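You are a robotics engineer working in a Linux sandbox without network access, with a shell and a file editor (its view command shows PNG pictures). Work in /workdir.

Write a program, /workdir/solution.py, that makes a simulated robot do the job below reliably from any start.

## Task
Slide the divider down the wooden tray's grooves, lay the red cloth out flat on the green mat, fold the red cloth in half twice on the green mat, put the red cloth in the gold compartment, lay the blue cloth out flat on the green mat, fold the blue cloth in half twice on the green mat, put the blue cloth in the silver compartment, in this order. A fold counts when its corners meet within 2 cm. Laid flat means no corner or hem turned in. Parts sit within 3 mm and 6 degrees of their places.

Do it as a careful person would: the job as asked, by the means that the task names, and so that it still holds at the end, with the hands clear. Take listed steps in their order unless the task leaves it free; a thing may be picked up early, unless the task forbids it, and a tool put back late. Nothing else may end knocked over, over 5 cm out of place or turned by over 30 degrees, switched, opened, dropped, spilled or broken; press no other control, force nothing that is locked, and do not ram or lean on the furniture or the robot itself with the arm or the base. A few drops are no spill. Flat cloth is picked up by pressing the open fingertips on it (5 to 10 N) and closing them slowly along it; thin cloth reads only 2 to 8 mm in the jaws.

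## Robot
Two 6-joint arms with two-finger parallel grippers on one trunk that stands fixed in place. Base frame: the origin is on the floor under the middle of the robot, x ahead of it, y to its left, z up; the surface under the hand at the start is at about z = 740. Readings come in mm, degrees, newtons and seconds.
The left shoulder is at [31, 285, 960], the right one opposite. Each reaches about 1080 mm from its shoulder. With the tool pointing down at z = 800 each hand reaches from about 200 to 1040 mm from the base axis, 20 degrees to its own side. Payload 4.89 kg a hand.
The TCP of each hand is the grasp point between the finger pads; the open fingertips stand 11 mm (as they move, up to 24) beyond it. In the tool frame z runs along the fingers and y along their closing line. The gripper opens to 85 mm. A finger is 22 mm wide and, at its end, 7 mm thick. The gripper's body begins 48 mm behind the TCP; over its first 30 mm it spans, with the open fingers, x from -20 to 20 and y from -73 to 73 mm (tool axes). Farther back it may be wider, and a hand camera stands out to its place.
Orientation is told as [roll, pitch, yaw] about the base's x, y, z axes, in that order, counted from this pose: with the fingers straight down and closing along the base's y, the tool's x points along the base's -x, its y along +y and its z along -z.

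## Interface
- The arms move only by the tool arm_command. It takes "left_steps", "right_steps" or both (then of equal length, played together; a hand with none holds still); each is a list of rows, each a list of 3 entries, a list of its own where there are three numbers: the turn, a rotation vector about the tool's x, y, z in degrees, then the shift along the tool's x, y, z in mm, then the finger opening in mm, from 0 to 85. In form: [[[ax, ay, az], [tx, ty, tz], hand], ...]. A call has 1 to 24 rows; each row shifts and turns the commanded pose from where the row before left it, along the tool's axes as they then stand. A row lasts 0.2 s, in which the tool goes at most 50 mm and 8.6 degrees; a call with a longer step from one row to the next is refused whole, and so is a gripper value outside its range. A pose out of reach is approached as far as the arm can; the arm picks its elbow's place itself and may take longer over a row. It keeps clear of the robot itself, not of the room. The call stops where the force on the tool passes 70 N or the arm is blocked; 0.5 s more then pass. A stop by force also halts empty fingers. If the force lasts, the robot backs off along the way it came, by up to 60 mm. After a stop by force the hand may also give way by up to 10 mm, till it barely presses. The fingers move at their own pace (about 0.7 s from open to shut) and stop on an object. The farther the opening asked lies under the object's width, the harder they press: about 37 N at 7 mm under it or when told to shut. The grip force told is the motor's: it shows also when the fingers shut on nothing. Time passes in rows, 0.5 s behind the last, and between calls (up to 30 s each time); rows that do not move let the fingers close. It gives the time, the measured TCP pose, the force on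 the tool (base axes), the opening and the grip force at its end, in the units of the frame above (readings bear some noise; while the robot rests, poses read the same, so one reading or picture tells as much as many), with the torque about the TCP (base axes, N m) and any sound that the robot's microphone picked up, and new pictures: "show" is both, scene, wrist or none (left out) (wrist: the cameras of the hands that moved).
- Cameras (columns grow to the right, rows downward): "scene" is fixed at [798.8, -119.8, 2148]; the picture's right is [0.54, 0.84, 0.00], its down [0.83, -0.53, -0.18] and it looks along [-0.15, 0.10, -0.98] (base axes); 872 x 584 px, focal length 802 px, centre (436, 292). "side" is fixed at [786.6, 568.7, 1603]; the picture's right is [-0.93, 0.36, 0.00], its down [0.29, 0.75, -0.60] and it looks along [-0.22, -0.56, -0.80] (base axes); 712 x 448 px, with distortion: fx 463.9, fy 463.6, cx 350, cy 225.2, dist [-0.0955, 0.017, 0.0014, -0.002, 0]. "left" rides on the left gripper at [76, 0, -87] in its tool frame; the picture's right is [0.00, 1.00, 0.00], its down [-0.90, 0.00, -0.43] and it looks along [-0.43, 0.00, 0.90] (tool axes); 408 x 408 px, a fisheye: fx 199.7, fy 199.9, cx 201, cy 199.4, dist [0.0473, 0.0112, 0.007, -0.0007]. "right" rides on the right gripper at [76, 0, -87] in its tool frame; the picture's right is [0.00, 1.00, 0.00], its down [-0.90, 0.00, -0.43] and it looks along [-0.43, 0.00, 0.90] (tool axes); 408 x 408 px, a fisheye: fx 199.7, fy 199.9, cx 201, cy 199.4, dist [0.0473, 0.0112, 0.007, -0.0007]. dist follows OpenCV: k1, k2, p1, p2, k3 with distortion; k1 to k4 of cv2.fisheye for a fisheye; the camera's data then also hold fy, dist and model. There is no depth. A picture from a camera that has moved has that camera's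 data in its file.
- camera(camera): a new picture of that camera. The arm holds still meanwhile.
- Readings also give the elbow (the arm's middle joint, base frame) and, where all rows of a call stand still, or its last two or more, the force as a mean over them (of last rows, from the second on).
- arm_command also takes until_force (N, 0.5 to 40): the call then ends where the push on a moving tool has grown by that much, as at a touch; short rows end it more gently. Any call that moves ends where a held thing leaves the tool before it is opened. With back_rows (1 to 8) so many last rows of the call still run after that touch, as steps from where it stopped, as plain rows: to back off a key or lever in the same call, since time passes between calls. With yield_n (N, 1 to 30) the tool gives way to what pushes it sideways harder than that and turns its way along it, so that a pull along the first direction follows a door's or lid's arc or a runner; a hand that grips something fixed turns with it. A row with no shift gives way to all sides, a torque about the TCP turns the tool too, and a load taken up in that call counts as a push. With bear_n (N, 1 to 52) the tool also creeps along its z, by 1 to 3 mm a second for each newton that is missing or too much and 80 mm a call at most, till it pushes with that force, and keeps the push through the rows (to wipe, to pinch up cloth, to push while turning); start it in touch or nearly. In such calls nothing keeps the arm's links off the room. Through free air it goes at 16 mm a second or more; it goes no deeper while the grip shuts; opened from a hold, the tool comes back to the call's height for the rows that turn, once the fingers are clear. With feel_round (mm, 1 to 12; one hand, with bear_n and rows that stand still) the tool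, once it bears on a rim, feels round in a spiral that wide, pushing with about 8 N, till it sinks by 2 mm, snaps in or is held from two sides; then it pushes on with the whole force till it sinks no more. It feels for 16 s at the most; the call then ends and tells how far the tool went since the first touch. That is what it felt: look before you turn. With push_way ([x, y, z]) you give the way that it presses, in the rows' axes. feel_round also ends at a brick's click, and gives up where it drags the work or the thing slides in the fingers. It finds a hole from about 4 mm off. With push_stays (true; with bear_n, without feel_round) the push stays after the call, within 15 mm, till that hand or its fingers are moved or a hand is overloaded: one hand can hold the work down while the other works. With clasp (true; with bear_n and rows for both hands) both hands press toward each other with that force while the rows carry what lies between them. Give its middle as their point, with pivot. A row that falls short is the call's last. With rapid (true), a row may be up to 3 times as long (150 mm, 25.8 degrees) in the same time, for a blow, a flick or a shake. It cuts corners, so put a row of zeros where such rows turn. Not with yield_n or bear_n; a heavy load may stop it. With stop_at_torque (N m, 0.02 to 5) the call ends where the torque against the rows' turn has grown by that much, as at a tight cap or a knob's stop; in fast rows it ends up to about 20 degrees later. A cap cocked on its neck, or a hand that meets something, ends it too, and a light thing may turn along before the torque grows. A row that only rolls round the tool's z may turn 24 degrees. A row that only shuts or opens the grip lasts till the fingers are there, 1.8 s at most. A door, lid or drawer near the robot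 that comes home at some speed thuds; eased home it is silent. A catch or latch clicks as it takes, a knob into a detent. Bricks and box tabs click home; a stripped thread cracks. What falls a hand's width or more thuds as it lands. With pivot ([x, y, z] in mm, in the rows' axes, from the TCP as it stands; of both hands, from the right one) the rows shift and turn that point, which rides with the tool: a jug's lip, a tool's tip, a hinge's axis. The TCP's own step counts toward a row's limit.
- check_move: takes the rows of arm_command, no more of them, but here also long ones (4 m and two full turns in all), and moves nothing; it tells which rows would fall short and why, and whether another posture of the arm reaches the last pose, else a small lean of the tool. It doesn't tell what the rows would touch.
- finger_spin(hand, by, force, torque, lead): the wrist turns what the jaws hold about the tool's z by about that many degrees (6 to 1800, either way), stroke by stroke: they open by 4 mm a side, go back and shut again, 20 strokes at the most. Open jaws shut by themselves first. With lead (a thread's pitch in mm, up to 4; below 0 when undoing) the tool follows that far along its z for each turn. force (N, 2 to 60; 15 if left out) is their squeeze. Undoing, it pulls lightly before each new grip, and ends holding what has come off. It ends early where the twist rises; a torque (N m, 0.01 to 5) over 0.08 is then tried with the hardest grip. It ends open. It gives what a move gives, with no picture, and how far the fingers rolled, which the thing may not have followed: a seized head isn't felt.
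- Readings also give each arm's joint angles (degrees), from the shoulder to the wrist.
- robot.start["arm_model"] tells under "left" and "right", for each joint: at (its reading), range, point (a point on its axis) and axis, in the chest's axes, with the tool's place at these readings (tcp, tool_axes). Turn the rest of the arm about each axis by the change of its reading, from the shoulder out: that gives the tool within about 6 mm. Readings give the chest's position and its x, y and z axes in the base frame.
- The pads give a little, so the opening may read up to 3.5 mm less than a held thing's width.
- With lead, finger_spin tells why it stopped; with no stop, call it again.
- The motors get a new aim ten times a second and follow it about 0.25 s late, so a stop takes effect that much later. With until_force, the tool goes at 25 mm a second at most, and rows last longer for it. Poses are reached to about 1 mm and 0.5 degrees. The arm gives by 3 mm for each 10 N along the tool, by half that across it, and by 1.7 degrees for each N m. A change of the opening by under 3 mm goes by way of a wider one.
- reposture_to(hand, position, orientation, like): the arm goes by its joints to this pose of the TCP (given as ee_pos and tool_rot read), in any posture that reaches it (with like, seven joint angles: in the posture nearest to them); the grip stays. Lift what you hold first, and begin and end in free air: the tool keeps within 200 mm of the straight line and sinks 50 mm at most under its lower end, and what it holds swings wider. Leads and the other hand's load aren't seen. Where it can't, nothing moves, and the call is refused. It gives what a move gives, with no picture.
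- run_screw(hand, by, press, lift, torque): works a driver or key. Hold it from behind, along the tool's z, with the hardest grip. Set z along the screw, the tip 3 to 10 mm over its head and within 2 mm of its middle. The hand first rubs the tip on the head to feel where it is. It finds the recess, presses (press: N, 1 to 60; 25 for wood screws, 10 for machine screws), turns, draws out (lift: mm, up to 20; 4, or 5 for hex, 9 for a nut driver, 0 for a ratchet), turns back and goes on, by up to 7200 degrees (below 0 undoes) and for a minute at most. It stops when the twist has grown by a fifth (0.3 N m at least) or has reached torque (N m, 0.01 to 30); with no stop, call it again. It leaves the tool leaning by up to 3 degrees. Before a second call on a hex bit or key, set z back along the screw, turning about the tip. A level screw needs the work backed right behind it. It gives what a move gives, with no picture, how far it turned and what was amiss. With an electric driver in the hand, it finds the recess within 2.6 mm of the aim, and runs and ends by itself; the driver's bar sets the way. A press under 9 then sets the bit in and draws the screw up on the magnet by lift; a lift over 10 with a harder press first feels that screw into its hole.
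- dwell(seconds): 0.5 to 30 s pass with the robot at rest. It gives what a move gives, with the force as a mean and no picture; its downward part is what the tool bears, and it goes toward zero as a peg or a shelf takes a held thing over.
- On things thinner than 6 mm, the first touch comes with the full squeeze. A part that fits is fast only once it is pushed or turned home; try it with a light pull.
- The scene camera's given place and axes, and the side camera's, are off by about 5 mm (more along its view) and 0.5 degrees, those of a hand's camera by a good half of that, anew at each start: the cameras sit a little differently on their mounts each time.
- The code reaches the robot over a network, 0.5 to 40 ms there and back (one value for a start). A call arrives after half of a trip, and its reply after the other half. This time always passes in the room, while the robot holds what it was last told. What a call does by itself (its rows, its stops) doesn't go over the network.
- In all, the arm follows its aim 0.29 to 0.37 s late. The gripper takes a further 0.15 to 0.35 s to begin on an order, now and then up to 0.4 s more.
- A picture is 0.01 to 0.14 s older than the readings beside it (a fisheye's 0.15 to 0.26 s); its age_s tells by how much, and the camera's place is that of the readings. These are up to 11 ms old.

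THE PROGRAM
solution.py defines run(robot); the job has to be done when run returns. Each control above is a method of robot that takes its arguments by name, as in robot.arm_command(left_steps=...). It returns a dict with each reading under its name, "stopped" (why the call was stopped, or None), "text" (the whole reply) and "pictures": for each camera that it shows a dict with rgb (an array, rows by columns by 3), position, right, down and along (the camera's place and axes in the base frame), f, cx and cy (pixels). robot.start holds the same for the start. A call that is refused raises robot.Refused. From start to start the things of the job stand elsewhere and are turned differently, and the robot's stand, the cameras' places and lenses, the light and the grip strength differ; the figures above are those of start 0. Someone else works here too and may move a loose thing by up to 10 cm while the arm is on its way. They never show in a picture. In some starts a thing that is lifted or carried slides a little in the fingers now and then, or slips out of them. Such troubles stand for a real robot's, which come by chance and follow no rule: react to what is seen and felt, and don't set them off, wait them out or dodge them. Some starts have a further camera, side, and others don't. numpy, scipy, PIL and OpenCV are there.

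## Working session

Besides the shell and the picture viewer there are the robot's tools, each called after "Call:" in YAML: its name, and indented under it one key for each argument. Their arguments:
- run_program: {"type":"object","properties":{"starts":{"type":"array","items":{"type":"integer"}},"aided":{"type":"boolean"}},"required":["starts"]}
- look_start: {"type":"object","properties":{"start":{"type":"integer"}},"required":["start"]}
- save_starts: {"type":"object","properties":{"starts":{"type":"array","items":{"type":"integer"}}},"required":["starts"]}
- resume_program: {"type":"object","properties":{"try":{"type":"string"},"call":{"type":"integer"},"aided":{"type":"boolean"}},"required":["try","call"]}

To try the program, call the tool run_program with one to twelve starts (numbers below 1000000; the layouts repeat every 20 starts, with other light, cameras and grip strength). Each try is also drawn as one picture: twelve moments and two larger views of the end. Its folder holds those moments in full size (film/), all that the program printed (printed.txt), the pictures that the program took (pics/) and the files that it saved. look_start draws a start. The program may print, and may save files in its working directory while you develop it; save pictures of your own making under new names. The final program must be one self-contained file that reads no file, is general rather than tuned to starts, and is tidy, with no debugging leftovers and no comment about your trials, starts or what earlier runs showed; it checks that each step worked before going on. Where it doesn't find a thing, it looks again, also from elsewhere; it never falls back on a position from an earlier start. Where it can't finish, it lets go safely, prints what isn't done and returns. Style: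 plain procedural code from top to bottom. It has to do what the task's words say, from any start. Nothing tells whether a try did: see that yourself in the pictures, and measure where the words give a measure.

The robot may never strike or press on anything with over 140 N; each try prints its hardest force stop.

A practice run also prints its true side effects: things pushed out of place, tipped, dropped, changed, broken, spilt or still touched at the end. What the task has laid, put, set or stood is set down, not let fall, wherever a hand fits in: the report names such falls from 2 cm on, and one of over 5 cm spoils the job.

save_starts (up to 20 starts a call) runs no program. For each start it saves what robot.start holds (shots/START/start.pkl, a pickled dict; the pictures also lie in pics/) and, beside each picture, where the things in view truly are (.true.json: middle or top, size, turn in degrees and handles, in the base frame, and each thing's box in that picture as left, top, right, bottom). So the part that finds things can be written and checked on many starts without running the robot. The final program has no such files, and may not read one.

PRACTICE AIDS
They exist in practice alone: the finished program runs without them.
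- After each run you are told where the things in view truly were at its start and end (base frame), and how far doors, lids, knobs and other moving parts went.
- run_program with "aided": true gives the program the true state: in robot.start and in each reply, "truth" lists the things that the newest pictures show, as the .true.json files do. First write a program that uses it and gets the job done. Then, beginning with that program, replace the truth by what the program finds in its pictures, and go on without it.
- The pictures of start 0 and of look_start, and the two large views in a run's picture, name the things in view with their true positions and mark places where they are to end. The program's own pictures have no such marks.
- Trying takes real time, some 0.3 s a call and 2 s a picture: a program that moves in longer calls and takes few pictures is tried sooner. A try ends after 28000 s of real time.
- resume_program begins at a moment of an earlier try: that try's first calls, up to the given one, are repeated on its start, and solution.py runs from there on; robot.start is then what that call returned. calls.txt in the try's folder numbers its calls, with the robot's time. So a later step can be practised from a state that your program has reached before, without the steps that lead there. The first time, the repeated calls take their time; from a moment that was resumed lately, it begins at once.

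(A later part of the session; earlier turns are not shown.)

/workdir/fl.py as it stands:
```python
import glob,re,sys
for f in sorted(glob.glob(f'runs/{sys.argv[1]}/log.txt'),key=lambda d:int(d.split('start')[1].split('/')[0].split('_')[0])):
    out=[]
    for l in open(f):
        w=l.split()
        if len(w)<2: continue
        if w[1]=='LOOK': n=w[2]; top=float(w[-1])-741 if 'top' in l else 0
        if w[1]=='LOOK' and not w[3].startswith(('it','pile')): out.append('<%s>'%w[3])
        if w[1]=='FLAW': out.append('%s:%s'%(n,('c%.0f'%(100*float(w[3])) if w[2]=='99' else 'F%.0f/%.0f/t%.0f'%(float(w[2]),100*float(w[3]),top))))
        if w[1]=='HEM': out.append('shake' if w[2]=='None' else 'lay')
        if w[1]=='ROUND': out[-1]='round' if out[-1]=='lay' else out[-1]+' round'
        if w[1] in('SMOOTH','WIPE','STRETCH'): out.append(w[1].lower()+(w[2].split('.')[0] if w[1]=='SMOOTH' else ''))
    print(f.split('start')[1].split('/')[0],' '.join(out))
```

Call:
run_program:
  starts: [0,1,2,3,4,5,6,7,8,9,10,13]
  aided: true

```text
start 0: the program ran to its end; ended at 493 s after 220 calls; force stops 0; side effects: none; picture: runs/015_start0/film.png
truly, at the start (base frame, mm): dark divider middle [853.0, 51.0, 767.0], turned -119.0 degrees; red cloth middle [553.0, -291.0, 758.0]; green mat top [614.0, 15.0, 741.0], turned -90.0 degrees; gold compartment top [527.0, 330.0, 745.0], turned -90.0 degrees; blue cloth middle [728.0, -291.0, 757.0]; silver compartment top [701.0, 330.0, 745.0], turned -90.0 degrees; wooden cloth tray middle [614.0, 330.0, 760.0], turned -90.0 degrees; scrap tray middle [649.0, -510.0, 751.0], turned -90.0 degrees; knurled filter nut middle [639.0, -660.0, 847.0], turned -90.0 degrees; filter cover middle [639.0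, -660.0, 802.0], turned -90.0 degrees; clogged cartridge middle [534.0, -560.0, 763.0], turned -90.0 degrees; purple case middle [589.0, 495.0, 753.0], turned -97.0 degrees; white case middle [679.0, 490.0, 753.0], turned -85.0 degrees; filter leaflet middle [948.0, -660.0, 873.0], turned -90.0 degrees; slotted block middle [853.0, 51.0, 747.0], turned -119.0 degrees
truly, at the end (base frame, mm): dark divider middle [785.0, 142.0, 744.0], turned -99.0 degrees; red cloth middle [643.0, 6.0, 747.0]; green mat top [614.0, 15.0, 741.0], turned -90.0 degrees; gold compartment top [527.0, 330.0, 745.0], turned -90.0 degrees; blue cloth middle [728.0, -291.0, 757.0]; silver compartment top [701.0, 330.0, 745.0], turned -90.0 degrees; purple case middle [589.0, 495.0, 753.0], turned -97.0 degrees; clogged cartridge middle [534.0, -560.0, 763.0], turned -90.0 degrees; wooden cloth tray middle [614.0, 330.0, 760.0], turned -90.0 degrees; scrap tray middle [649.0, -510.0, 751.0], turned -90.0 degrees; white case middle [679.0, 490.0, 753.0], turned -85.0 degrees; mailer right front ear middle [506.0, 580.0, 741.0], turned to 0.0 degrees (shut 90.0, open 0.0); knurled filter nut middle [639.0, -660.0, 847.0], turned -90.0 degrees; mailer right side middle [582.0, 580.0, 741.0], turned to 0.0 degrees (shut 90.0, open 0.0); filter cover middle [639.0, -660.0, 802.0], turned -90.0 degrees; mailer right back ear middle [657.0, 580.0, 741.0], turned to 0.0 degrees (shut 90.0, open 0.0)
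truly, parts that move: mailer right front ear turns from 90 (shut) to 0 (open) degrees: 0 at the start, 0 to 0 on the way, 0 at the end; mailer right side turns from 90 (shut) to 0 (open) degrees: 0 at the start, 0 to 0 on the way, 0 at the end; mailer right back ear turns from 90 (shut) to 0 (open) degrees: 0 at the start, 0 to 0 on the way, 0 at the end; mailer right lid wing turns from 90 (shut) to 0 (open) degrees: 0 at the start, 0 to 0 on the way, 0 at the end; mailer front wall turns from 90 (shut) to 0 (open) degrees: -0 at the start, -0 to -0 on the way, -0 at the end; mailer wall top turns from 90 (shut) to 0 (open) degrees: -0 at the start, -0 to -0 on the way, -0 at the end; mailer inner wall turns from 90 (shut) to 0 (open) degrees: -0 at the start, -0 to -0 on the way, -0 at the end
Not done: folding the red cloth and putting it in the gold compartment
Not done: folding the blue cloth and putting it in the silver compartment

start 1: the program ran to its end; ended at 491 s after 241 calls; force stops 0; side effects: none; picture: runs/015_start1/film.png
truly, at the start (base frame, mm): dark divider middle [840.0, 78.0, 767.0], turned -72.0 degrees; red cloth middle [553.0, -291.0, 758.0]; green mat top [614.0, 15.0, 741.0], turned -90.0 degrees; gold compartment top [527.0, 330.0, 745.0], turned -90.0 degrees; blue cloth middle [729.0, -291.0, 757.0]; silver compartment top [701.0, 330.0, 745.0], turned -90.0 degrees; scrap tray middle [649.0, -510.0, 751.0], turned -90.0 degrees; wooden cloth tray middle [614.0, 330.0, 760.0], turned -90.0 degrees; clogged cartridge middle [534.0, -560.0, 763.0], turned -90.0 degrees; knurled filter nut middle [639.0, -660.0, 847.0], turned -90.0 degrees; filter cover middle [639.0, -660.0, 802.0], turned -90.0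 degrees; purple case middle [589.0, 495.0, 753.0], turned -97.0 degrees; slotted block middle [840.0, 78.0, 747.0], turned -72.0 degrees
truly, at the end (base frame, mm): dark divider middle [612.0, 333.0, 768.0], turned -90.0 degrees; red cloth middle [638.0, 4.0, 748.0]; green mat top [614.0, 15.0, 741.0], turned -90.0 degrees; gold compartment top [525.0, 333.0, 745.0], turned -90.0 degrees; blue cloth middle [728.0, -291.0, 757.0]; silver compartment top [699.0, 333.0, 745.0], turned -90.0 degrees; purple case middle [589.0, 495.0, 753.0], turned -97.0 degrees; clogged cartridge middle [534.0, -560.0, 763.0], turned -90.0 degrees; wooden cloth tray middle [612.0, 333.0, 760.0], turned -90.0 degrees; white case middle [679.0, 490.0, 753.0], turned -85.0 degrees; scrap tray middle [649.0, -510.0, 751.0], turned -90.0 degrees; mailer right front ear middle [506.0, 580.0, 741.0], turned to 0.0 degrees (shut 90.0, open 0.0); knurled filter nut middle [639.0, -660.0, 847.0], turned -90.0 degrees; mailer right side middle [582.0, 580.0, 741.0], turned to 0.0 degrees (shut 90.0, open 0.0); filter cover middle [639.0, -660.0, 802.0], turned -90.0 degrees; mailer right lid wing middle [730.0, 590.0, 741.0], turned to 0.0 degrees (shut 90.0, open 0.0)
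truly, parts that move: mailer right front ear turns from 90 (shut) to 0 (open) degrees: 0 at the start, 0 to 0 on the way, 0 at the end; mailer right side turns from 90 (shut) to 0 (open) degrees: 0 at the start, 0 to 0 on the way, 0 at the end; mailer right back ear turns from 90 (shut) to 0 (open) degrees: 0 at the start, 0 to 0 on the way, 0 at the end; mailer right lid wing turns from 90 (shut) to 0 (open) degrees: 0 at the start, 0 to 0 on the way, 0 at the end; mailer front wall turns from 90 (shut) to 0 (open) degrees: -0 at the start, -0 to -0 on the way, -0 at the end; mailer wall top turns from 90 (shut) to 0 (open) degrees: -0 at the start, -0 to -0 on the way, -0 at the end; mailer inner wall turns from 90 (shut) to 0 (open) degrees: -0 at the start, -0 to -0 on the way, -0 at the end
Not done: folding the red cloth and putting it in the gold compartment
Not done: folding the blue cloth and putting it in the silver compartment

start 2: the program ran to its end; ended at 516 s after 242 calls; force stops 0; side effects: none; picture: runs/015_start2/film.png
truly, at the start (base frame, mm): dark divider middle [830.0, 71.0, 767.0], turned -85.0 degrees; red cloth middle [553.0, -291.0, 758.0]; green mat top [614.0, 15.0, 741.0], turned -90.0 degrees; gold compartment top [527.0, 330.0, 745.0], turned -90.0 degrees; blue cloth middle [728.0, -291.0, 757.0]; silver compartment top [701.0, 330.0, 745.0], turned -90.0 degrees; wooden cloth tray middle [614.0, 330.0, 760.0], turned -90.0 degrees; scrap tray middle [649.0, -510.0, 751.0], turned -90.0 degrees; clogged cartridge middle [534.0, -560.0, 763.0], turned -90.0 degrees; knurled filter nut middle [639.0, -660.0, 847.0], turned -90.0 degrees; filter cover middle [639.0, -660.0, 802.0], turned -90.0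 degrees; purple case middle [589.0, 495.0, 753.0], turned -97.0 degrees
truly, at the end (base frame, mm): dark divider middle [613.0, 335.0, 768.0], turned -90.0 degrees; red cloth middle [528.0, 330.0, 754.0]; green mat top [614.0, 15.0, 741.0], turned -90.0 degrees; gold compartment top [526.0, 335.0, 745.0], turned -90.0 degrees; blue cloth middle [643.0, 0.0, 755.0]; silver compartment top [700.0, 336.0, 745.0], turned -90.0 degrees; purple case middle [589.0, 495.0, 753.0], turned -97.0 degrees; clogged cartridge middle [534.0, -560.0, 763.0], turned -90.0 degrees; wooden cloth tray middle [613.0, 336.0, 760.0], turned -90.0 degrees; scrap tray middle [649.0, -510.0, 751.0], turned -90.0 degrees; white case middle [679.0, 490.0, 753.0], turned -85.0 degrees; mailer right front ear middle [506.0, 580.0, 741.0], turned to 0.0 degrees (shut 90.0, open 0.0); knurled filter nut middle [639.0, -660.0, 847.0], turned -90.0 degrees; mailer right side middle [582.0, 580.0, 741.0], turned to 0.0 degrees (shut 90.0, open 0.0); filter cover middle [639.0, -660.0, 802.0], turned -90.0 degrees; mailer right back ear middle [657.0, 580.0, 741.0], turned to 0.0 degrees (shut 90.0, open 0.0)
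truly, parts that move: mailer right front ear turns from 90 (shut) to 0 (open) degrees: 0 at the start, 0 to 0 on the way, 0 at the end; mailer right side turns from 90 (shut) to 0 (open) degrees: 0 at the start, 0 to 0 on the way, 0 at the end; mailer right back ear turns from 90 (shut) to 0 (open) degrees: 0 at the start, 0 to 0 on the way, 0 at the end; mailer right lid wing turns from 90 (shut) to 0 (open) degrees: 0 at the start, 0 to 0 on the way, 0 at the end; mailer front wall turns from 90 (shut) to 0 (open) degrees: -0 at the start, -0 to -0 on the way, -0 at the end; mailer wall top turns from 90 (shut) to 0 (open) degrees: -0 at the start, -0 to -0 on the way, -0 at the end; mailer inner wall turns from 90 (shut) to 0 (open) degrees: -0 at the start, -0 to -0 on the way, -0 at the end
Not done: folding the blue cloth and putting it in the silver compartment

start 3: the program ran to its end; ended at 499 s after 248 calls; force stops 0; side effects: none; picture: runs/015_start3/film.png
truly, at the start (base frame, mm): dark divider middle [841.0, 115.0, 767.0], turned -69.0 degrees; red cloth middle [553.0, -291.0, 758.0]; green mat top [614.0, 15.0, 741.0], turned -90.0 degrees; gold compartment top [527.0, 330.0, 745.0], turned -90.0 degrees; blue cloth middle [729.0, -291.0, 757.0]; silver compartment top [701.0, 330.0, 745.0], turned -90.0 degrees; wooden cloth tray middle [614.0, 330.0, 760.0], turned -90.0 degrees; scrap tray middle [649.0, -510.0, 751.0], turned -90.0 degrees; slotted block middle [841.0, 115.0, 747.0], turned -69.0 degrees; white case middle [679.0, 490.0, 753.0], turned -85.0 degrees; clogged cartridge middle [534.0, -560.0, 763.0], turned -90.0 degrees; purple case middle [589.0, 495.0, 753.0], turned -97.0 degrees; knurled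 filter nut middle [639.0, -660.0, 847.0], turned -90.0 degrees; filter cover middle [639.0, -660.0, 802.0], turned -90.0 degrees; mailer right back ear middle [657.0, 580.0, 741.0], turned to 0.0 degrees (shut 90.0, open 0.0); mailer right lid wing middle [730.0, 590.0, 741.0], turned to 0.0 degrees (shut 90.0, open 0.0)
truly, at the end (base frame, mm): dark divider middle [615.0, 335.0, 768.0], turned -90.0 degrees; red cloth middle [534.0, 331.0, 754.0]; green mat top [614.0, 15.0, 741.0], turned -90.0 degrees; gold compartment top [528.0, 336.0, 745.0], turned -90.0 degrees; blue cloth middle [690.0, 340.0, 753.0]; silver compartment top [702.0, 336.0, 745.0], turned -90.0 degrees; purple case middle [589.0, 495.0, 753.0], turned -97.0 degrees; clogged cartridge middle [534.0, -560.0, 763.0], turned -90.0 degrees; wooden cloth tray middle [615.0, 336.0, 760.0], turned -90.0 degrees; scrap tray middle [649.0, -510.0, 751.0], turned -90.0 degrees; white case middle [679.0, 490.0, 753.0], turned -85.0 degrees; mailer right front ear middle [506.0, 580.0, 741.0], turned to 0.0 degrees (shut 90.0, open 0.0); knurled filter nut middle [639.0, -660.0, 847.0], turned -90.0 degrees; mailer right side middle [582.0, 580.0, 741.0], turned to 0.0 degrees (shut 90.0, open 0.0); filter cover middle [639.0, -660.0, 802.0], turned -90.0 degrees; mailer right back ear middle [657.0, 580.0, 741.0], turned to 0.0 degrees (shut 90.0, open 0.0)
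truly, parts that move: mailer right back ear turns from 90 (shut) to 0 (open) degrees: 0 at the start, 0 to 0 on the way, 0 at the end; mailer right lid wing turns from 90 (shut) to 0 (open) degrees: 0 at the start, 0 to 0 on the way, 0 at the end; mailer right front ear turns from 90 (shut) to 0 (open) degrees: 0 at the start, 0 to 0 on the way, 0 at the end; mailer right side turns from 90 (shut) to 0 (open) degrees: 0 at the start, 0 to 0 on the way, 0 at the end; mailer front wall turns from 90 (shut) to 0 (open) degrees: -0 at the start, -0 to -0 on the way, -0 at the end; mailer wall top turns from 90 (shut) to 0 (open) degrees: -0 at the start, -0 to -0 on the way, -0 at the end; mailer inner wall turns from 90 (shut) to 0 (open) degrees: -0 at the start, -0 to -0 on the way, -0 at the end; mailer lid turns from 90 (shut) to 0 (open) degrees: -0 at the start, -0 to -0 on the way, -0 at the end

start 4: the program ran to its end; ended at 490 s after 234 calls; force stops 0; side effects: none; picture: runs/015_start4/film.png
truly, at the start (base frame, mm): dark divider middle [835.0, 177.0, 767.0], turned -103.0 degrees; red cloth middle [553.0, -291.0, 758.0]; green mat top [614.0, 15.0, 741.0], turned -90.0 degrees; gold compartment top [527.0, 330.0, 745.0], turned -90.0 degrees; blue cloth middle [728.0, -291.0, 757.0]; silver compartment top [701.0, 330.0, 745.0], turned -90.0 degrees; wooden cloth tray middle [614.0, 330.0, 760.0], turned -90.0 degrees; scrap tray middle [649.0, -510.0, 751.0], turned -90.0 degrees; slotted block middle [835.0, 177.0, 747.0], turned -103.0 degrees; clogged cartridge middle [534.0, -560.0, 763.0], turned -90.0 degrees; knurled filter nut middle [639.0, -660.0, 847.0], turned -90.0 degrees; filter cover middle [639.0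, -660.0, 802.0], turned -90.0 degrees; white case middle [679.0, 490.0, 753.0], turned -85.0 degrees; purple case middle [589.0, 495.0, 753.0], turned -97.0 degrees; mailer right back ear middle [657.0, 580.0, 741.0], turned to 0.0 degrees (shut 90.0, open 0.0); mailer right lid wing middle [730.0, 590.0, 741.0], turned to 0.0 degrees (shut 90.0, open 0.0)
truly, at the end (base frame, mm): dark divider middle [614.0, 332.0, 768.0], turned -90.0 degrees; red cloth middle [675.0, 10.0, 745.0]; green mat top [614.0, 15.0, 741.0], turned -90.0 degrees; gold compartment top [527.0, 333.0, 745.0], turned -90.0 degrees; blue cloth middle [728.0, -291.0, 757.0]; silver compartment top [701.0, 333.0, 745.0], turned -90.0 degrees; purple case middle [589.0, 495.0, 753.0], turned -97.0 degrees; clogged cartridge middle [534.0, -560.0, 763.0], turned -90.0 degrees; wooden cloth tray middle [614.0, 333.0, 760.0], turned -90.0 degrees; scrap tray middle [649.0, -510.0, 751.0], turned -90.0 degrees; white case middle [679.0, 490.0, 753.0], turned -85.0 degrees; mailer right front ear middle [506.0, 580.0, 741.0], turned to 0.0 degrees (shut 90.0, open 0.0); knurled filter nut middle [639.0, -660.0, 847.0], turned -90.0 degrees; mailer right side middle [582.0, 580.0, 741.0], turned to 0.0 degrees (shut 90.0, open 0.0); filter cover middle [639.0, -660.0, 802.0], turned -90.0 degrees; mailer right back ear middle [657.0, 580.0, 741.0], turned to 0.0 degrees (shut 90.0, open 0.0)
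truly, parts that move: mailer right back ear turns from 90 (shut) to 0 (open) degrees: 0 at the start, 0 to 0 on the way, 0 at the end; mailer right lid wing turns from 90 (shut) to 0 (open) degrees: 0 at the start, 0 to 0 on the way, 0 at the end; mailer right front ear turns from 90 (shut) to 0 (open) degrees: 0 at the start, 0 to 0 on the way, 0 at the end; mailer right side turns from 90 (shut) to 0 (open) degrees: 0 at the start, 0 to 0 on the way, 0 at the end; mailer front wall turns from 90 (shut) to 0 (open) degrees: -0 at the start, -0 to -0 on the way, -0 at the end; mailer wall top turns from 90 (shut) to 0 (open) degrees: -0 at the start, -0 to -0 on the way, -0 at the end; mailer inner wall turns from 90 (shut) to 0 (open) degrees: -0 at the start, -0 to -0 on the way, -0 at the end
Not done: folding the red cloth and putting it in the gold compartment
Not done: folding the blue cloth and putting it in the silver compartment

start 5: the program ran to its end; ended at 486 s after 223 calls; force stops 0; side effects: none; picture: runs/015_start5/film.png
truly, at the start (base frame, mm): dark divider middle [850.0, 134.0, 767.0], turned -117.0 degrees; red cloth middle [553.0, -291.0, 758.0]; green mat top [614.0, 15.0, 741.0], turned -90.0 degrees; gold compartment top [527.0, 330.0, 745.0], turned -90.0 degrees; blue cloth middle [728.0, -291.0, 757.0]; silver compartment top [701.0, 330.0, 745.0], turned -90.0 degrees; wooden cloth tray middle [614.0, 330.0, 760.0], turned -90.0 degrees; scrap tray middle [649.0, -510.0, 751.0], turned -90.0 degrees; clogged cartridge middle [534.0, -560.0, 763.0], turned -90.0 degrees; knurled filter nut middle [639.0, -660.0, 847.0], turned -90.0 degrees; filter cover middle [639.0, -660.0, 802.0], turned -90.0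 degrees; purple case middle [589.0, 495.0, 753.0], turned -97.0 degrees; white case middle [679.0, 490.0, 753.0], turned -85.0 degrees; slotted block middle [850.0, 134.0, 747.0], turned -117.0 degrees
truly, at the end (base frame, mm): dark divider middle [613.0, 334.0, 768.0], turned -89.0 degrees; red cloth middle [607.0, 12.0, 750.0]; green mat top [614.0, 15.0, 741.0], turned -90.0 degrees; gold compartment top [526.0, 333.0, 745.0], turned -90.0 degrees; blue cloth middle [728.0, -291.0, 757.0]; silver compartment top [700.0, 334.0, 745.0], turned -90.0 degrees; purple case middle [589.0, 495.0, 753.0], turned -97.0 degrees; clogged cartridge middle [534.0, -560.0, 763.0], turned -90.0 degrees; wooden cloth tray middle [613.0, 334.0, 760.0], turned -90.0 degrees; white case middle [679.0, 490.0, 753.0], turned -85.0 degrees; scrap tray middle [649.0, -510.0, 751.0], turned -90.0 degrees; mailer right front ear middle [506.0, 580.0, 741.0], turned to 0.0 degrees (shut 90.0, open 0.0); mailer right side middle [582.0, 580.0, 741.0], turned to 0.0 degrees (shut 90.0, open 0.0); knurled filter nut middle [639.0, -660.0, 847.0], turned -90.0 degrees; filter cover middle [639.0, -660.0, 802.0], turned -90.0 degrees; mailer right back ear middle [657.0, 580.0, 741.0], turned to 0.0 degrees (shut 90.0, open 0.0)
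truly, parts that move: mailer right front ear turns from 90 (shut) to 0 (open) degrees: 0 at the start, 0 to 0 on the way, 0 at the end; mailer right side turns from 90 (shut) to 0 (open) degrees: 0 at the start, 0 to 0 on the way, 0 at the end; mailer right back ear turns from 90 (shut) to 0 (open) degrees: 0 at the start, 0 to 0 on the way, 0 at the end; mailer right lid wing turns from 90 (shut) to 0 (open) degrees: 0 at the start, 0 to 0 on the way, 0 at the end; mailer front wall turns from 90 (shut) to 0 (open) degrees: -0 at the start, -0 to -0 on the way, -0 at the end; mailer wall top turns from 90 (shut) to 0 (open) degrees: -0 at the start, -0 to -0 on the way, -0 at the end; mailer inner wall turns from 90 (shut) to 0 (open) degrees: -0 at the start, -0 to -0 on the way, -0 at the end
Not done: folding the red cloth and putting it in the gold compartment
Not done: folding the blue cloth and putting it in the silver compartment

start 6: the program ran to its end; ended at 512 s after 235 calls; force stops 0; side effects: none; picture: runs/015_start6/film.png
truly, at the start (base frame, mm): dark divider middle [836.0, -5.0, 767.0], turned -74.0 degrees; red cloth middle [553.0, -291.0, 758.0]; green mat top [614.0, 15.0, 741.0], turned -90.0 degrees; gold compartment top [527.0, 330.0, 745.0], turned -90.0 degrees; blue cloth middle [729.0, -291.0, 757.0]; silver compartment top [701.0, 330.0, 745.0], turned -90.0 degrees; wooden cloth tray middle [614.0, 330.0, 760.0], turned -90.0 degrees; clogged cartridge middle [534.0, -560.0, 763.0], turned -90.0 degrees; scrap tray middle [649.0, -510.0, 751.0], turned -90.0 degrees; purple case middle [589.0, 495.0, 753.0], turned -97.0 degrees; knurled filter nut middle [639.0, -660.0, 847.0], turned -90.0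 degrees; slotted block middle [836.0, -5.0, 747.0], turned -74.0 degrees; white case middle [679.0, 490.0, 753.0], turned -85.0 degrees; filter cover middle [639.0, -660.0, 802.0], turned -90.0 degrees
truly, at the end (base frame, mm): dark divider middle [613.0, 333.0, 768.0], turned -90.0 degrees; red cloth middle [565.0, 48.0, 746.0]; green mat top [614.0, 15.0, 741.0], turned -90.0 degrees; gold compartment top [526.0, 334.0, 745.0], turned -90.0 degrees; blue cloth middle [729.0, -291.0, 757.0]; silver compartment top [700.0, 334.0, 745.0], turned -90.0 degrees; purple case middle [589.0, 495.0, 753.0], turned -97.0 degrees; clogged cartridge middle [534.0, -560.0, 763.0], turned -90.0 degrees; wooden cloth tray middle [613.0, 334.0, 760.0], turned -90.0 degrees; scrap tray middle [649.0, -510.0, 751.0], turned -90.0 degrees; white case middle [679.0, 490.0, 753.0], turned -85.0 degrees; mailer right front ear middle [506.0, 580.0, 741.0], turned to 0.0 degrees (shut 90.0, open 0.0); knurled filter nut middle [639.0, -660.0, 847.0], turned -90.0 degrees; mailer right side middle [582.0, 580.0, 741.0], turned to 0.0 degrees (shut 90.0, open 0.0); filter cover middle [639.0, -660.0, 802.0], turned -90.0 degrees; mailer right back ear middle [657.0, 580.0, 741.0], turned to 0.0 degrees (shut 90.0, open 0.0)
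truly, parts that move: mailer right front ear turns from 90 (shut) to 0 (open) degrees: 0 at the start, 0 to 0 on the way, 0 at the end; mailer right side turns from 90 (shut) to 0 (open) degrees: 0 at the start, 0 to 0 on the way, 0 at the end; mailer right back ear turns from 90 (shut) to 0 (open) degrees: 0 at the start, 0 to 0 on the way, 0 at the end; mailer right lid wing turns from 90 (shut) to 0 (open) degrees: 0 at the start, 0 to 0 on the way, 0 at the end; mailer front wall turns from 90 (shut) to 0 (open) degrees: -0 at the start, -0 to -0 on the way, -0 at the end; mailer wall top turns from 90 (shut) to 0 (open) degrees: -0 at the start, -0 to -0 on the way, -0 at the end; mailer inner wall turns from 90 (shut) to 0 (open) degrees: -0 at the start, -0 to -0 on the way, -0 at the end
Not done: folding the red cloth and putting it in the gold compartment
Not done: folding the blue cloth and putting it in the silver compartment

start 7: the program ran to its end; ended at 486 s after 237 calls; force stops 0; side effects: none; picture: runs/015_start7/film.png
truly, at the start (base frame, mm): dark divider middle [860.0, 138.0, 767.0], turned -70.0 degrees; red cloth middle [553.0, -291.0, 758.0]; green mat top [614.0, 15.0, 741.0], turned -90.0 degrees; gold compartment top [527.0, 330.0, 745.0], turned -90.0 degrees; blue cloth middle [728.0, -291.0, 757.0]; silver compartment top [701.0, 330.0, 745.0], turned -90.0 degrees; mailer right front ear middle [506.0, 580.0, 741.0], turned to 0.0 degrees (shut 90.0, open 0.0); mailer inner wall middle [464.0, 695.0, 741.0], turned to -0.0 degrees (shut 90.0, open 0.0); mailer wall top middle [485.0, 695.0, 741.0], turned to -0.0 degrees (shut 90.0, open 0.0); mailer front wall middle [507.0, 695.0, 741.0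], turned to -0.0 degrees (shut 90.0, open 0.0); mailer right side middle [582.0, 580.0, 741.0], turned to 0.0 degrees (shut 90.0, open 0.0); purple case middle [589.0, 495.0, 753.0], turned -97.0 degrees; mailer middle [582.0, 695.0, 741.0], turned -90.0 degrees; scrap tray middle [649.0, -510.0, 751.0], turned -90.0 degrees; mailer left front ear middle [506.0, 810.0, 741.0], turned to 0.0 degrees (shut 90.0, open 0.0); mailer right back ear middle [657.0, 580.0, 741.0], turned to 0.0 degrees (shut 90.0, open 0.0)
truly, at the end (base frame, mm): dark divider middle [612.0, 334.0, 768.0], turned -90.0 degrees; red cloth middle [516.0, 332.0, 751.0]; green mat top [614.0, 15.0, 741.0], turned -90.0 degrees; gold compartment top [525.0, 334.0, 745.0], turned -90.0 degrees; blue cloth middle [721.0, -3.0, 749.0]; silver compartment top [699.0, 334.0, 745.0], turned -90.0 degrees; purple case middle [589.0, 495.0, 753.0], turned -97.0 degrees; clogged cartridge middle [534.0, -560.0, 763.0], turned -90.0 degrees; wooden cloth tray middle [612.0, 334.0, 760.0], turned -90.0 degrees; scrap tray middle [649.0, -510.0, 751.0], turned -90.0 degrees; white case middle [679.0, 490.0, 753.0], turned -85.0 degrees; mailer right front ear middle [506.0, 580.0, 741.0], turned to 0.0 degrees (shut 90.0, open 0.0); knurled filter nut middle [639.0, -660.0, 847.0], turned -90.0 degrees; mailer right side middle [582.0, 580.0, 741.0], turned to 0.0 degrees (shut 90.0, open 0.0); filter cover middle [639.0, -660.0, 802.0], turned -90.0 degrees; mailer right back ear middle [657.0, 580.0, 741.0], turned to 0.0 degrees (shut 90.0, open 0.0)
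truly, parts that move: mailer right front ear turns from 90 (shut) to 0 (open) degrees: 0 at the start, 0 to 0 on the way, 0 at the end; mailer inner wall turns from 90 (shut) to 0 (open) degrees: -0 at the start, -0 to -0 on the way, -0 at the end; mailer wall top turns from 90 (shut) to 0 (open) degrees: -0 at the start, -0 to -0 on the way, -0 at the end; mailer front wall turns from 90 (shut) to 0 (open) degrees: -0 at the start, -0 to -0 on the way, -0 at the end; mailer right side turns from 90 (shut) to 0 (open) degrees: 0 at the start, 0 to 0 on the way, 0 at the end; mailer left front ear turns from 90 (shut) to 0 (open) degrees: 0 at the start, 0 to 0 on the way, 0 at the end; mailer right back ear turns from 90 (shut) to 0 (open) degrees: 0 at the start, 0 to 0 on the way, 0 at the end; mailer right lid wing turns from 90 (shut) to 0 (open) degrees: 0 at the start, 0 to 0 on the way, 0 at the end
Not done: folding the blue cloth and putting it in the silver compartment

start 8: the program ran to its end; ended at 488 s after 234 calls; force stops 0; side effects: none; picture: runs/015_start8/film.png
truly, at the start (base frame, mm): dark divider middle [862.0, 191.0, 767.0], turned -64.0 degrees; red cloth middle [553.0, -291.0, 758.0]; green mat top [614.0, 15.0, 741.0], turned -90.0 degrees; gold compartment top [527.0, 330.0, 745.0], turned -90.0 degrees; blue cloth middle [728.0, -291.0, 757.0]; silver compartment top [701.0, 330.0, 745.0], turned -90.0 degrees; wooden cloth tray middle [614.0, 330.0, 760.0], turned -90.0 degrees; purple case middle [589.0, 495.0, 753.0], turned -97.0 degrees; scrap tray middle [649.0, -510.0, 751.0], turned -90.0 degrees; white case middle [679.0, 490.0, 753.0], turned -85.0 degrees; clogged cartridge middle [534.0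, -560.0, 763.0], turned -90.0 degrees
truly, at the end (base frame, mm): dark divider middle [614.0, 334.0, 768.0], turned -90.0 degrees; red cloth middle [575.0, 7.0, 744.0]; green mat top [614.0, 15.0, 741.0], turned -90.0 degrees; gold compartment top [526.0, 334.0, 745.0], turned -90.0 degrees; blue cloth middle [728.0, -291.0, 757.0]; silver compartment top [700.0, 334.0, 745.0], turned -90.0 degrees; purple case middle [589.0, 495.0, 753.0], turned -97.0 degrees; clogged cartridge middle [534.0, -560.0, 763.0], turned -90.0 degrees; wooden cloth tray middle [613.0, 334.0, 760.0], turned -90.0 degrees; scrap tray middle [649.0, -510.0, 751.0], turned -90.0 degrees; white case middle [679.0, 490.0, 753.0], turned -85.0 degrees; mailer right front ear middle [506.0, 580.0, 741.0], turned to 0.0 degrees (shut 90.0, open 0.0); knurled filter nut middle [639.0, -660.0, 847.0], turned -90.0 degrees; mailer right side middle [582.0, 580.0, 741.0], turned to 0.0 degrees (shut 90.0, open 0.0); filter cover middle [639.0, -660.0, 802.0], turned -90.0 degrees; mailer right back ear middle [657.0, 580.0, 741.0], turned to 0.0 degrees (shut 90.0, open 0.0)
truly, parts that move: mailer right front ear turns from 90 (shut) to 0 (open) degrees: 0 at the start, 0 to 0 on the way, 0 at the end; mailer right side turns from 90 (shut) to 0 (open) degrees: 0 at the start, 0 to 0 on the way, 0 at the end; mailer right back ear turns from 90 (shut) to 0 (open) degrees: 0 at the start, 0 to 0 on the way, 0 at the end; mailer right lid wing turns from 90 (shut) to 0 (open) degrees: 0 at the start, 0 to 0 on the way, 0 at the end; mailer front wall turns from 90 (shut) to 0 (open) degrees: -0 at the start, -0 to -0 on the way, -0 at the end; mailer wall top turns from 90 (shut) to 0 (open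) degrees: -0 at the start, -0 to -0 on the way, -0 at the end; mailer inner wall turns from 90 (shut) to 0 (open) degrees: -0 at the start, -0 to -0 on the way, -0 at the end
Not done: folding the red cloth and putting it in the gold compartment
Not done: folding the blue cloth and putting it in the silver compartment

start 9: the program ran to its end; ended at 496 s after 232 calls; force stops 0; side effects: none; picture: runs/015_start9/film.png
truly, at the start (base frame, mm): dark divider middle [843.0, 95.0, 767.0], turned -98.0 degrees; red cloth middle [553.0, -291.0, 758.0]; green mat top [614.0, 15.0, 741.0], turned -90.0 degrees; gold compartment top [527.0, 330.0, 745.0], turned -90.0 degrees; blue cloth middle [728.0, -291.0, 757.0]; silver compartment top [701.0, 330.0, 745.0], turned -90.0 degrees; scrap tray middle [649.0, -510.0, 751.0], turned -90.0 degrees; knurled filter nut middle [639.0, -660.0, 847.0], turned -90.0 degrees; clogged cartridge middle [534.0, -560.0, 763.0], turned -90.0 degrees; filter cover middle [639.0, -660.0, 802.0], turned -90.0 degrees; wooden cloth tray middle [614.0, 330.0, 760.0], turned -90.0 degrees; slotted block middle [843.0, 95.0, 747.0], turned -98.0 degrees; filter leaflet middle [948.0, -660.0, 873.0], turned -90.0 degrees
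truly, at the end (base frame, mm): dark divider middle [657.0, 264.0, 777.0], turned -99.0 degrees; red cloth middle [549.0, 14.0, 746.0]; green mat top [614.0, 15.0, 741.0], turned -90.0 degrees; gold compartment top [527.0, 330.0, 745.0], turned -90.0 degrees; blue cloth middle [728.0, -291.0, 757.0]; silver compartment top [701.0, 330.0, 745.0], turned -90.0 degrees; purple case middle [589.0, 495.0, 753.0], turned -97.0 degrees; clogged cartridge middle [534.0, -560.0, 763.0], turned -90.0 degrees; wooden cloth tray middle [614.0, 330.0, 760.0], turned -90.0 degrees; scrap tray middle [649.0, -510.0, 751.0], turned -90.0 degrees; white case middle [679.0, 490.0, 753.0], turned -85.0 degrees; mailer right front ear middle [506.0, 580.0, 741.0], turned to 0.0 degrees (shut 90.0, open 0.0); knurled filter nut middle [639.0, -660.0, 847.0], turned -90.0 degrees; mailer right side middle [582.0, 580.0, 741.0], turned to 0.0 degrees (shut 90.0, open 0.0); filter cover middle [639.0, -660.0, 802.0], turned -90.0 degrees; mailer right back ear middle [657.0, 580.0, 741.0], turned to 0.0 degrees (shut 90.0, open 0.0)
truly, parts that move: mailer right front ear turns from 90 (shut) to 0 (open) degrees: 0 at the start, 0 to 0 on the way, 0 at the end; mailer right side turns from 90 (shut) to 0 (open) degrees: 0 at the start, 0 to 0 on the way, 0 at the end; mailer right back ear turns from 90 (shut) to 0 (open) degrees: 0 at the start, 0 to 0 on the way, 0 at the end; mailer right lid wing turns from 90 (shut) to 0 (open) degrees: 0 at the start, 0 to 0 on the way, 0 at the end; mailer front wall turns from 90 (shut) to 0 (open) degrees: -0 at the start, -0 to -0 on the way, -0 at the end; mailer wall top turns from 90 (shut) to 0 (open) degrees: -0 at the start, -0 to -0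 on the way, -0 at the end; mailer inner wall turns from 90 (shut) to 0 (open) degrees: -0 at the start, -0 to -0 on the way, -0 at the end
Not done: folding the red cloth and putting it in the gold compartment
Not done: folding the blue cloth and putting it in the silver compartment

start 10: the program ran to its end; ended at 527 s after 250 calls; force stops 0; side effects: none; picture: runs/015_start10/film.png
truly, at the start (base frame, mm): dark divider middle [855.0, 76.0, 767.0], turned -104.0 degrees; red cloth middle [553.0, -291.0, 758.0]; green mat top [614.0, 15.0, 741.0], turned -90.0 degrees; gold compartment top [527.0, 330.0, 745.0], turned -90.0 degrees; blue cloth middle [729.0, -291.0, 757.0]; silver compartment top [701.0, 330.0, 745.0], turned -90.0 degrees; clogged cartridge middle [534.0, -560.0, 763.0], turned -90.0 degrees; scrap tray middle [649.0, -510.0, 751.0], turned -90.0 degrees; wooden cloth tray middle [614.0, 330.0, 760.0], turned -90.0 degrees; knurled filter nut middle [639.0, -660.0, 847.0], turned -90.0 degrees; filter cover middle [639.0, -660.0, 802.0], turned -90.0 degrees; purple case middle [589.0, 495.0, 753.0], turned -97.0 degrees; white case middle [679.0, 490.0, 753.0], turned -85.0 degrees
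truly, at the end (base frame, mm): dark divider middle [614.0, 332.0, 768.0], turned -90.0 degrees; red cloth middle [521.0, 333.0, 753.0]; green mat top [614.0, 15.0, 741.0], turned -90.0 degrees; gold compartment top [527.0, 333.0, 745.0], turned -90.0 degrees; blue cloth middle [729.0, -291.0, 757.0]; silver compartment top [701.0, 333.0, 745.0], turned -90.0 degrees; purple case middle [589.0, 495.0, 753.0], turned -97.0 degrees; clogged cartridge middle [534.0, -560.0, 763.0], turned -90.0 degrees; wooden cloth tray middle [614.0, 333.0, 760.0], turned -90.0 degrees; scrap tray middle [649.0, -510.0, 751.0], turned -90.0 degrees; white case middle [679.0, 490.0, 753.0], turned -85.0 degrees; knurled filter nut middle [639.0, -660.0, 847.0], turned -90.0 degrees; mailer right front ear middle [506.0, 580.0, 741.0], turned to 0.0 degrees (shut 90.0, open 0.0); mailer right side middle [582.0, 580.0, 741.0], turned to 0.0 degrees (shut 90.0, open 0.0); filter cover middle [639.0, -660.0, 802.0], turned -90.0 degrees; mailer right back ear middle [657.0, 580.0, 741.0], turned to 0.0 degrees (shut 90.0, open 0.0)
truly, parts that move: mailer right front ear turns from 90 (shut) to 0 (open) degrees: 0 at the start, 0 to 0 on the way, 0 at the end; mailer right side turns from 90 (shut) to 0 (open) degrees: 0 at the start, 0 to 0 on the way, 0 at the end; mailer right back ear turns from 90 (shut) to 0 (open) degrees: 0 at the start, 0 to 0 on the way, 0 at the end; mailer right lid wing turns from 90 (shut) to 0 (open) degrees: 0 at the start, 0 to 0 on the way, 0 at the end; mailer front wall turns from 90 (shut) to 0 (open) degrees: -0 at the start, -0 to -0 on the way, -0 at the end; mailer wall top turns from 90 (shut) to 0 (open) degrees: -0 at the start, -0 to -0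 on the way, -0 at the end; mailer inner wall turns from 90 (shut) to 0 (open) degrees: -0 at the start, -0 to -0 on the way, -0 at the end
Not done: folding the blue cloth and putting it in the silver compartment

start 13: the program ran to its end; ended at 515 s after 237 calls; force stops 0; side effects: none; picture: runs/015_start13/film.png
truly, at the start (base frame, mm): dark divider middle [841.0, 27.0, 767.0], turned -107.0 degrees; red cloth middle [553.0, -291.0, 758.0]; green mat top [614.0, 15.0, 741.0], turned -90.0 degrees; gold compartment top [527.0, 330.0, 745.0], turned -90.0 degrees; blue cloth middle [729.0, -291.0, 757.0]; silver compartment top [701.0, 330.0, 745.0], turned -90.0 degrees; wooden cloth tray middle [614.0, 330.0, 760.0], turned -90.0 degrees; scrap tray middle [649.0, -510.0, 751.0], turned -90.0 degrees; clogged cartridge middle [534.0, -560.0, 763.0], turned -90.0 degrees; knurled filter nut middle [639.0, -660.0, 847.0], turned -90.0 degrees; filter cover middle [639.0, -660.0, 802.0], turned -90.0 degrees; slotted block middle [841.0, 27.0, 747.0], turned -107.0 degrees; purple case middle [589.0, 495.0, 753.0], turned -97.0 degrees; white case middle [679.0, 490.0, 753.0], turned -85.0 degrees
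truly, at the end (base frame, mm): dark divider middle [615.0, 332.0, 768.0], turned -90.0 degrees; red cloth middle [526.0, 332.0, 755.0]; green mat top [614.0, 15.0, 741.0], turned -90.0 degrees; gold compartment top [527.0, 332.0, 745.0], turned -90.0 degrees; blue cloth middle [569.0, -4.0, 747.0]; silver compartment top [701.0, 333.0, 745.0], turned -90.0 degrees; purple case middle [589.0, 495.0, 753.0], turned -97.0 degrees; clogged cartridge middle [534.0, -560.0, 763.0], turned -90.0 degrees; wooden cloth tray middle [614.0, 332.0, 760.0], turned -90.0 degrees; scrap tray middle [649.0, -510.0, 751.0], turned -90.0 degrees; white case middle [679.0, 490.0, 753.0], turned -85.0 degrees; mailer right front ear middle [506.0, 580.0, 741.0], turned to 0.0 degrees (shut 90.0, open 0.0); knurled filter nut middle [639.0, -660.0, 847.0], turned -90.0 degrees; mailer right side middle [582.0, 580.0, 741.0], turned to 0.0 degrees (shut 90.0, open 0.0); filter cover middle [639.0, -660.0, 802.0], turned -90.0 degrees; mailer right back ear middle [657.0, 580.0, 741.0], turned to 0.0 degrees (shut 90.0, open 0.0)
truly, parts that move: mailer right front ear turns from 90 (shut) to 0 (open) degrees: 0 at the start, 0 to 0 on the way, 0 at the end; mailer right side turns from 90 (shut) to 0 (open) degrees: 0 at the start, 0 to 0 on the way, 0 at the end; mailer right back ear turns from 90 (shut) to 0 (open) degrees: 0 at the start, 0 to 0 on the way, 0 at the end; mailer right lid wing turns from 90 (shut) to 0 (open) degrees: 0 at the start, 0 to 0 on the way, 0 at the end; mailer front wall turns from 90 (shut) to 0 (open) degrees: -0 at the start, -0 to -0 on the way, -0 at the end; mailer wall top turns from 90 (shut) to 0 (open) degrees: -0 at the start, -0 to -0 on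 the way, -0 at the end; mailer inner wall turns from 90 (shut) to 0 (open) degrees: -0 at the start, -0 to -0 on the way, -0 at the end
Not done: folding the blue cloth and putting it in the silver compartment
```

```bash
cd /workdir && python3 fl.py '015_*' | cut -c1-420; for s in 0 1 2 3 4 5 6 7 8 9 10 13; do echo "== $s $(grep -E 'ENTER|DEPTH|PROUD|left the tool' runs/015_start$s/log.txt | awk '$1<120' | cut -c1-50 | tr -s ' ' | tr '\n' ';')"; done
```

```text
0 2:c20 shake 3:c30 lay 4:c66 lay 5:c85 smooth75 6:F25/93/t17 lay 7:F23/91/t15 lay 8:c86 smooth75 9:F19/96/t20 lay 10:F19/93/t16 smooth75 11:F6/98/t9 <once> <after>
1 2:c20 shake 3:c52 lay 4:c48 lay 5:c36 lay 6:c85 smooth52 7:F29/92/t16 lay 8:F25/89/t16 smooth75 9:F17/95/t26 lay 10:F21/92/t17 smooth75 11:F5/98/t9 <once> <after> <after> <again> 16:c28 lay 17:c38 lay 18:F25/90/t25 smooth48 19:F5/97/t10 <once> <after>
2 2:c20 shake 3:c42 lay 4:c43 lay 5:c52 round 6:c52 lay 7:c52 lay 8:c39 lay 9:c56 round 10:c60 lay 11:F23/90/t23 smooth75 12:F9/97/t11 lay 13:F12/94/t14 smooth75 14:F8/98/t10 <once> <after> <again> <stowed> 20:c24 shake
3 2:c20 shake 3:c35 lay 4:c84 smooth30 5:c86 round 6:c86 lay 7:F8/96/t14 smooth75 8:F5/97/t13 <once> <after> <again> <again> <stowed> 15:c24 shake 16:c45 lay 17:F20/93/t15 smooth64 18:F8/99/t12 <once> <after> <again> <stowed>
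4 2:c20 shake 3:c42 shake 4:c46 lay 5:c74 round 6:c79 lay 7:c82 smooth75 8:F9/97/t10 lay 9:F15/94/t12 smooth75 10:F8/97/t10 <once> <after> <after> <again> 15:c29 lay 16:c57 lay 17:c86 smooth75 18:F13/95/t13 lay 19:F33/89/t21 smooth75 20:F11/96/t13 lay
5 2:c19 shake 3:c40 lay 4:c46 lay 5:c36 shake 6:c42 lay 7:c65 lay 8:c36 shake 9:c37 lay 10:c55 lay 11:c85 round 12:c85 lay 13:c47 shake 14:c46 shake 15:c62 round
6 2:c20 shake 3:c40 shake 4:c45 lay 5:c65 round 6:c69 lay 7:c72 lay 8:F30/90/t22 smooth44 9:F29/96/t15 round 10:F34/92/t15 lay 11:c32 lay 12:c32 shake 13:c29 lay 14:c29 lay 15:c55 shake 16:c55 lay 17:c70 round 18:c71 lay
7 2:c20 shake 3:c51 lay 4:c73 lay 5:F12/94/t18 smooth75 6:F12/97/t10 lay 7:F11/96/t14 smooth75 8:F6/98/t8 <once> <after> <after> <after> <again> <stowed> 16:c24 shake 18:c27 shake 20:c29 shake 21:c37 lay
8 2:c20 shake 3:c44 lay 4:c72 lay 5:F22/91/t17 smooth35 6:F11/96/t12 lay 7:c87 smooth75 8:F9/97/t11 lay 9:F12/94/t15 smooth75 10:F5/97/t10 <once> <after> <after> <after> 15:c45 lay 16:c46 lay 17:c42 shake 18:c44 lay 19:F15/94/t14 smooth47
9 2:c19 shake 3:c44 lay 4:c81 smooth50 5:c86 lay 6:F23/90/t19 smooth75 7:F6/97/t12 <once> <after> 10:c37 lay 11:c39 lay 12:c51 lay 13:c76 round 14:c79 lay 15:c84 smooth75 16:c87 lay 17:c80 smooth75 18:c87 lay
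10 2:c20 shake 3:c36 shake 4:c49 lay 5:c43 shake 6:c43 lay 7:c76 lay 8:F26/89/t20 smooth75 9:F8/97/t12 <once> <after> <again> 13:c27 lay 14:c62 round 15:c62 round 16:c62 lay 17:c86 smooth75 18:F8/96/t12 <once> <after> <again> <stowed>
13 2:c20 shake 3:c34 shake 4:c50 round 5:c52 shake 6:c62 round 7:c61 lay 8:c75 lay 9:c86 smooth75 10:F7/98/t11 <once> <after> <after> <again> <stowed> 17:c24 shake 19:c26 shake 20:c37 lay
== 0  43.8 move 15 real 3 | l e[117, -123, -3] p[705.2;
== 1  46.5 ENTER 0 False 0.1; 52.0 DEPTH 4.2; 62.3 PROUD True -0.36;
== 2  46.9 ENTER 0 False 0.2; 52.5 DEPTH 1.2; 62.6 PROUD True -0.63;
== 3  47.6 ENTER 0 False -0.3; 53.3 DEPTH -6.0; 63.6 PROUD True -0.98;
== 4  47.2 ENTER 0 False 1.1; 53.0 DEPTH 1.4; 63.1 PROUD True -0.85;
== 5  49.1 ENTER 0 False 1.9; 54.9 DEPTH -6.0; 65.8 PROUD True -1.1;
== 6  47.9 ENTER 0 False 0.3; 53.7 DEPTH 0.26; 64.2 PROUD True -0.24;
== 7  46.8 ENTER 0 False -0.5; 52.7 DEPTH 0.78; 62.8 PROUD True -0.62;
== 8  46.4 ENTER 0 False 0.4; 52.2 DEPTH 0.3; 62.6 PROUD True -0.8;
== 9  44.1 move 13 real 3 | l e[1, 0, 1] p[590.0, 329.;
== 10  48.8 ENTER 0 False 1.1; 54.9 DEPTH -0.22; 65.1 PROUD True -0.82;
== 13  50.7 ENTER 0 False -0.9; 56.8 DEPTH 0.8; 67.5 PROUD True -0.7;
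```

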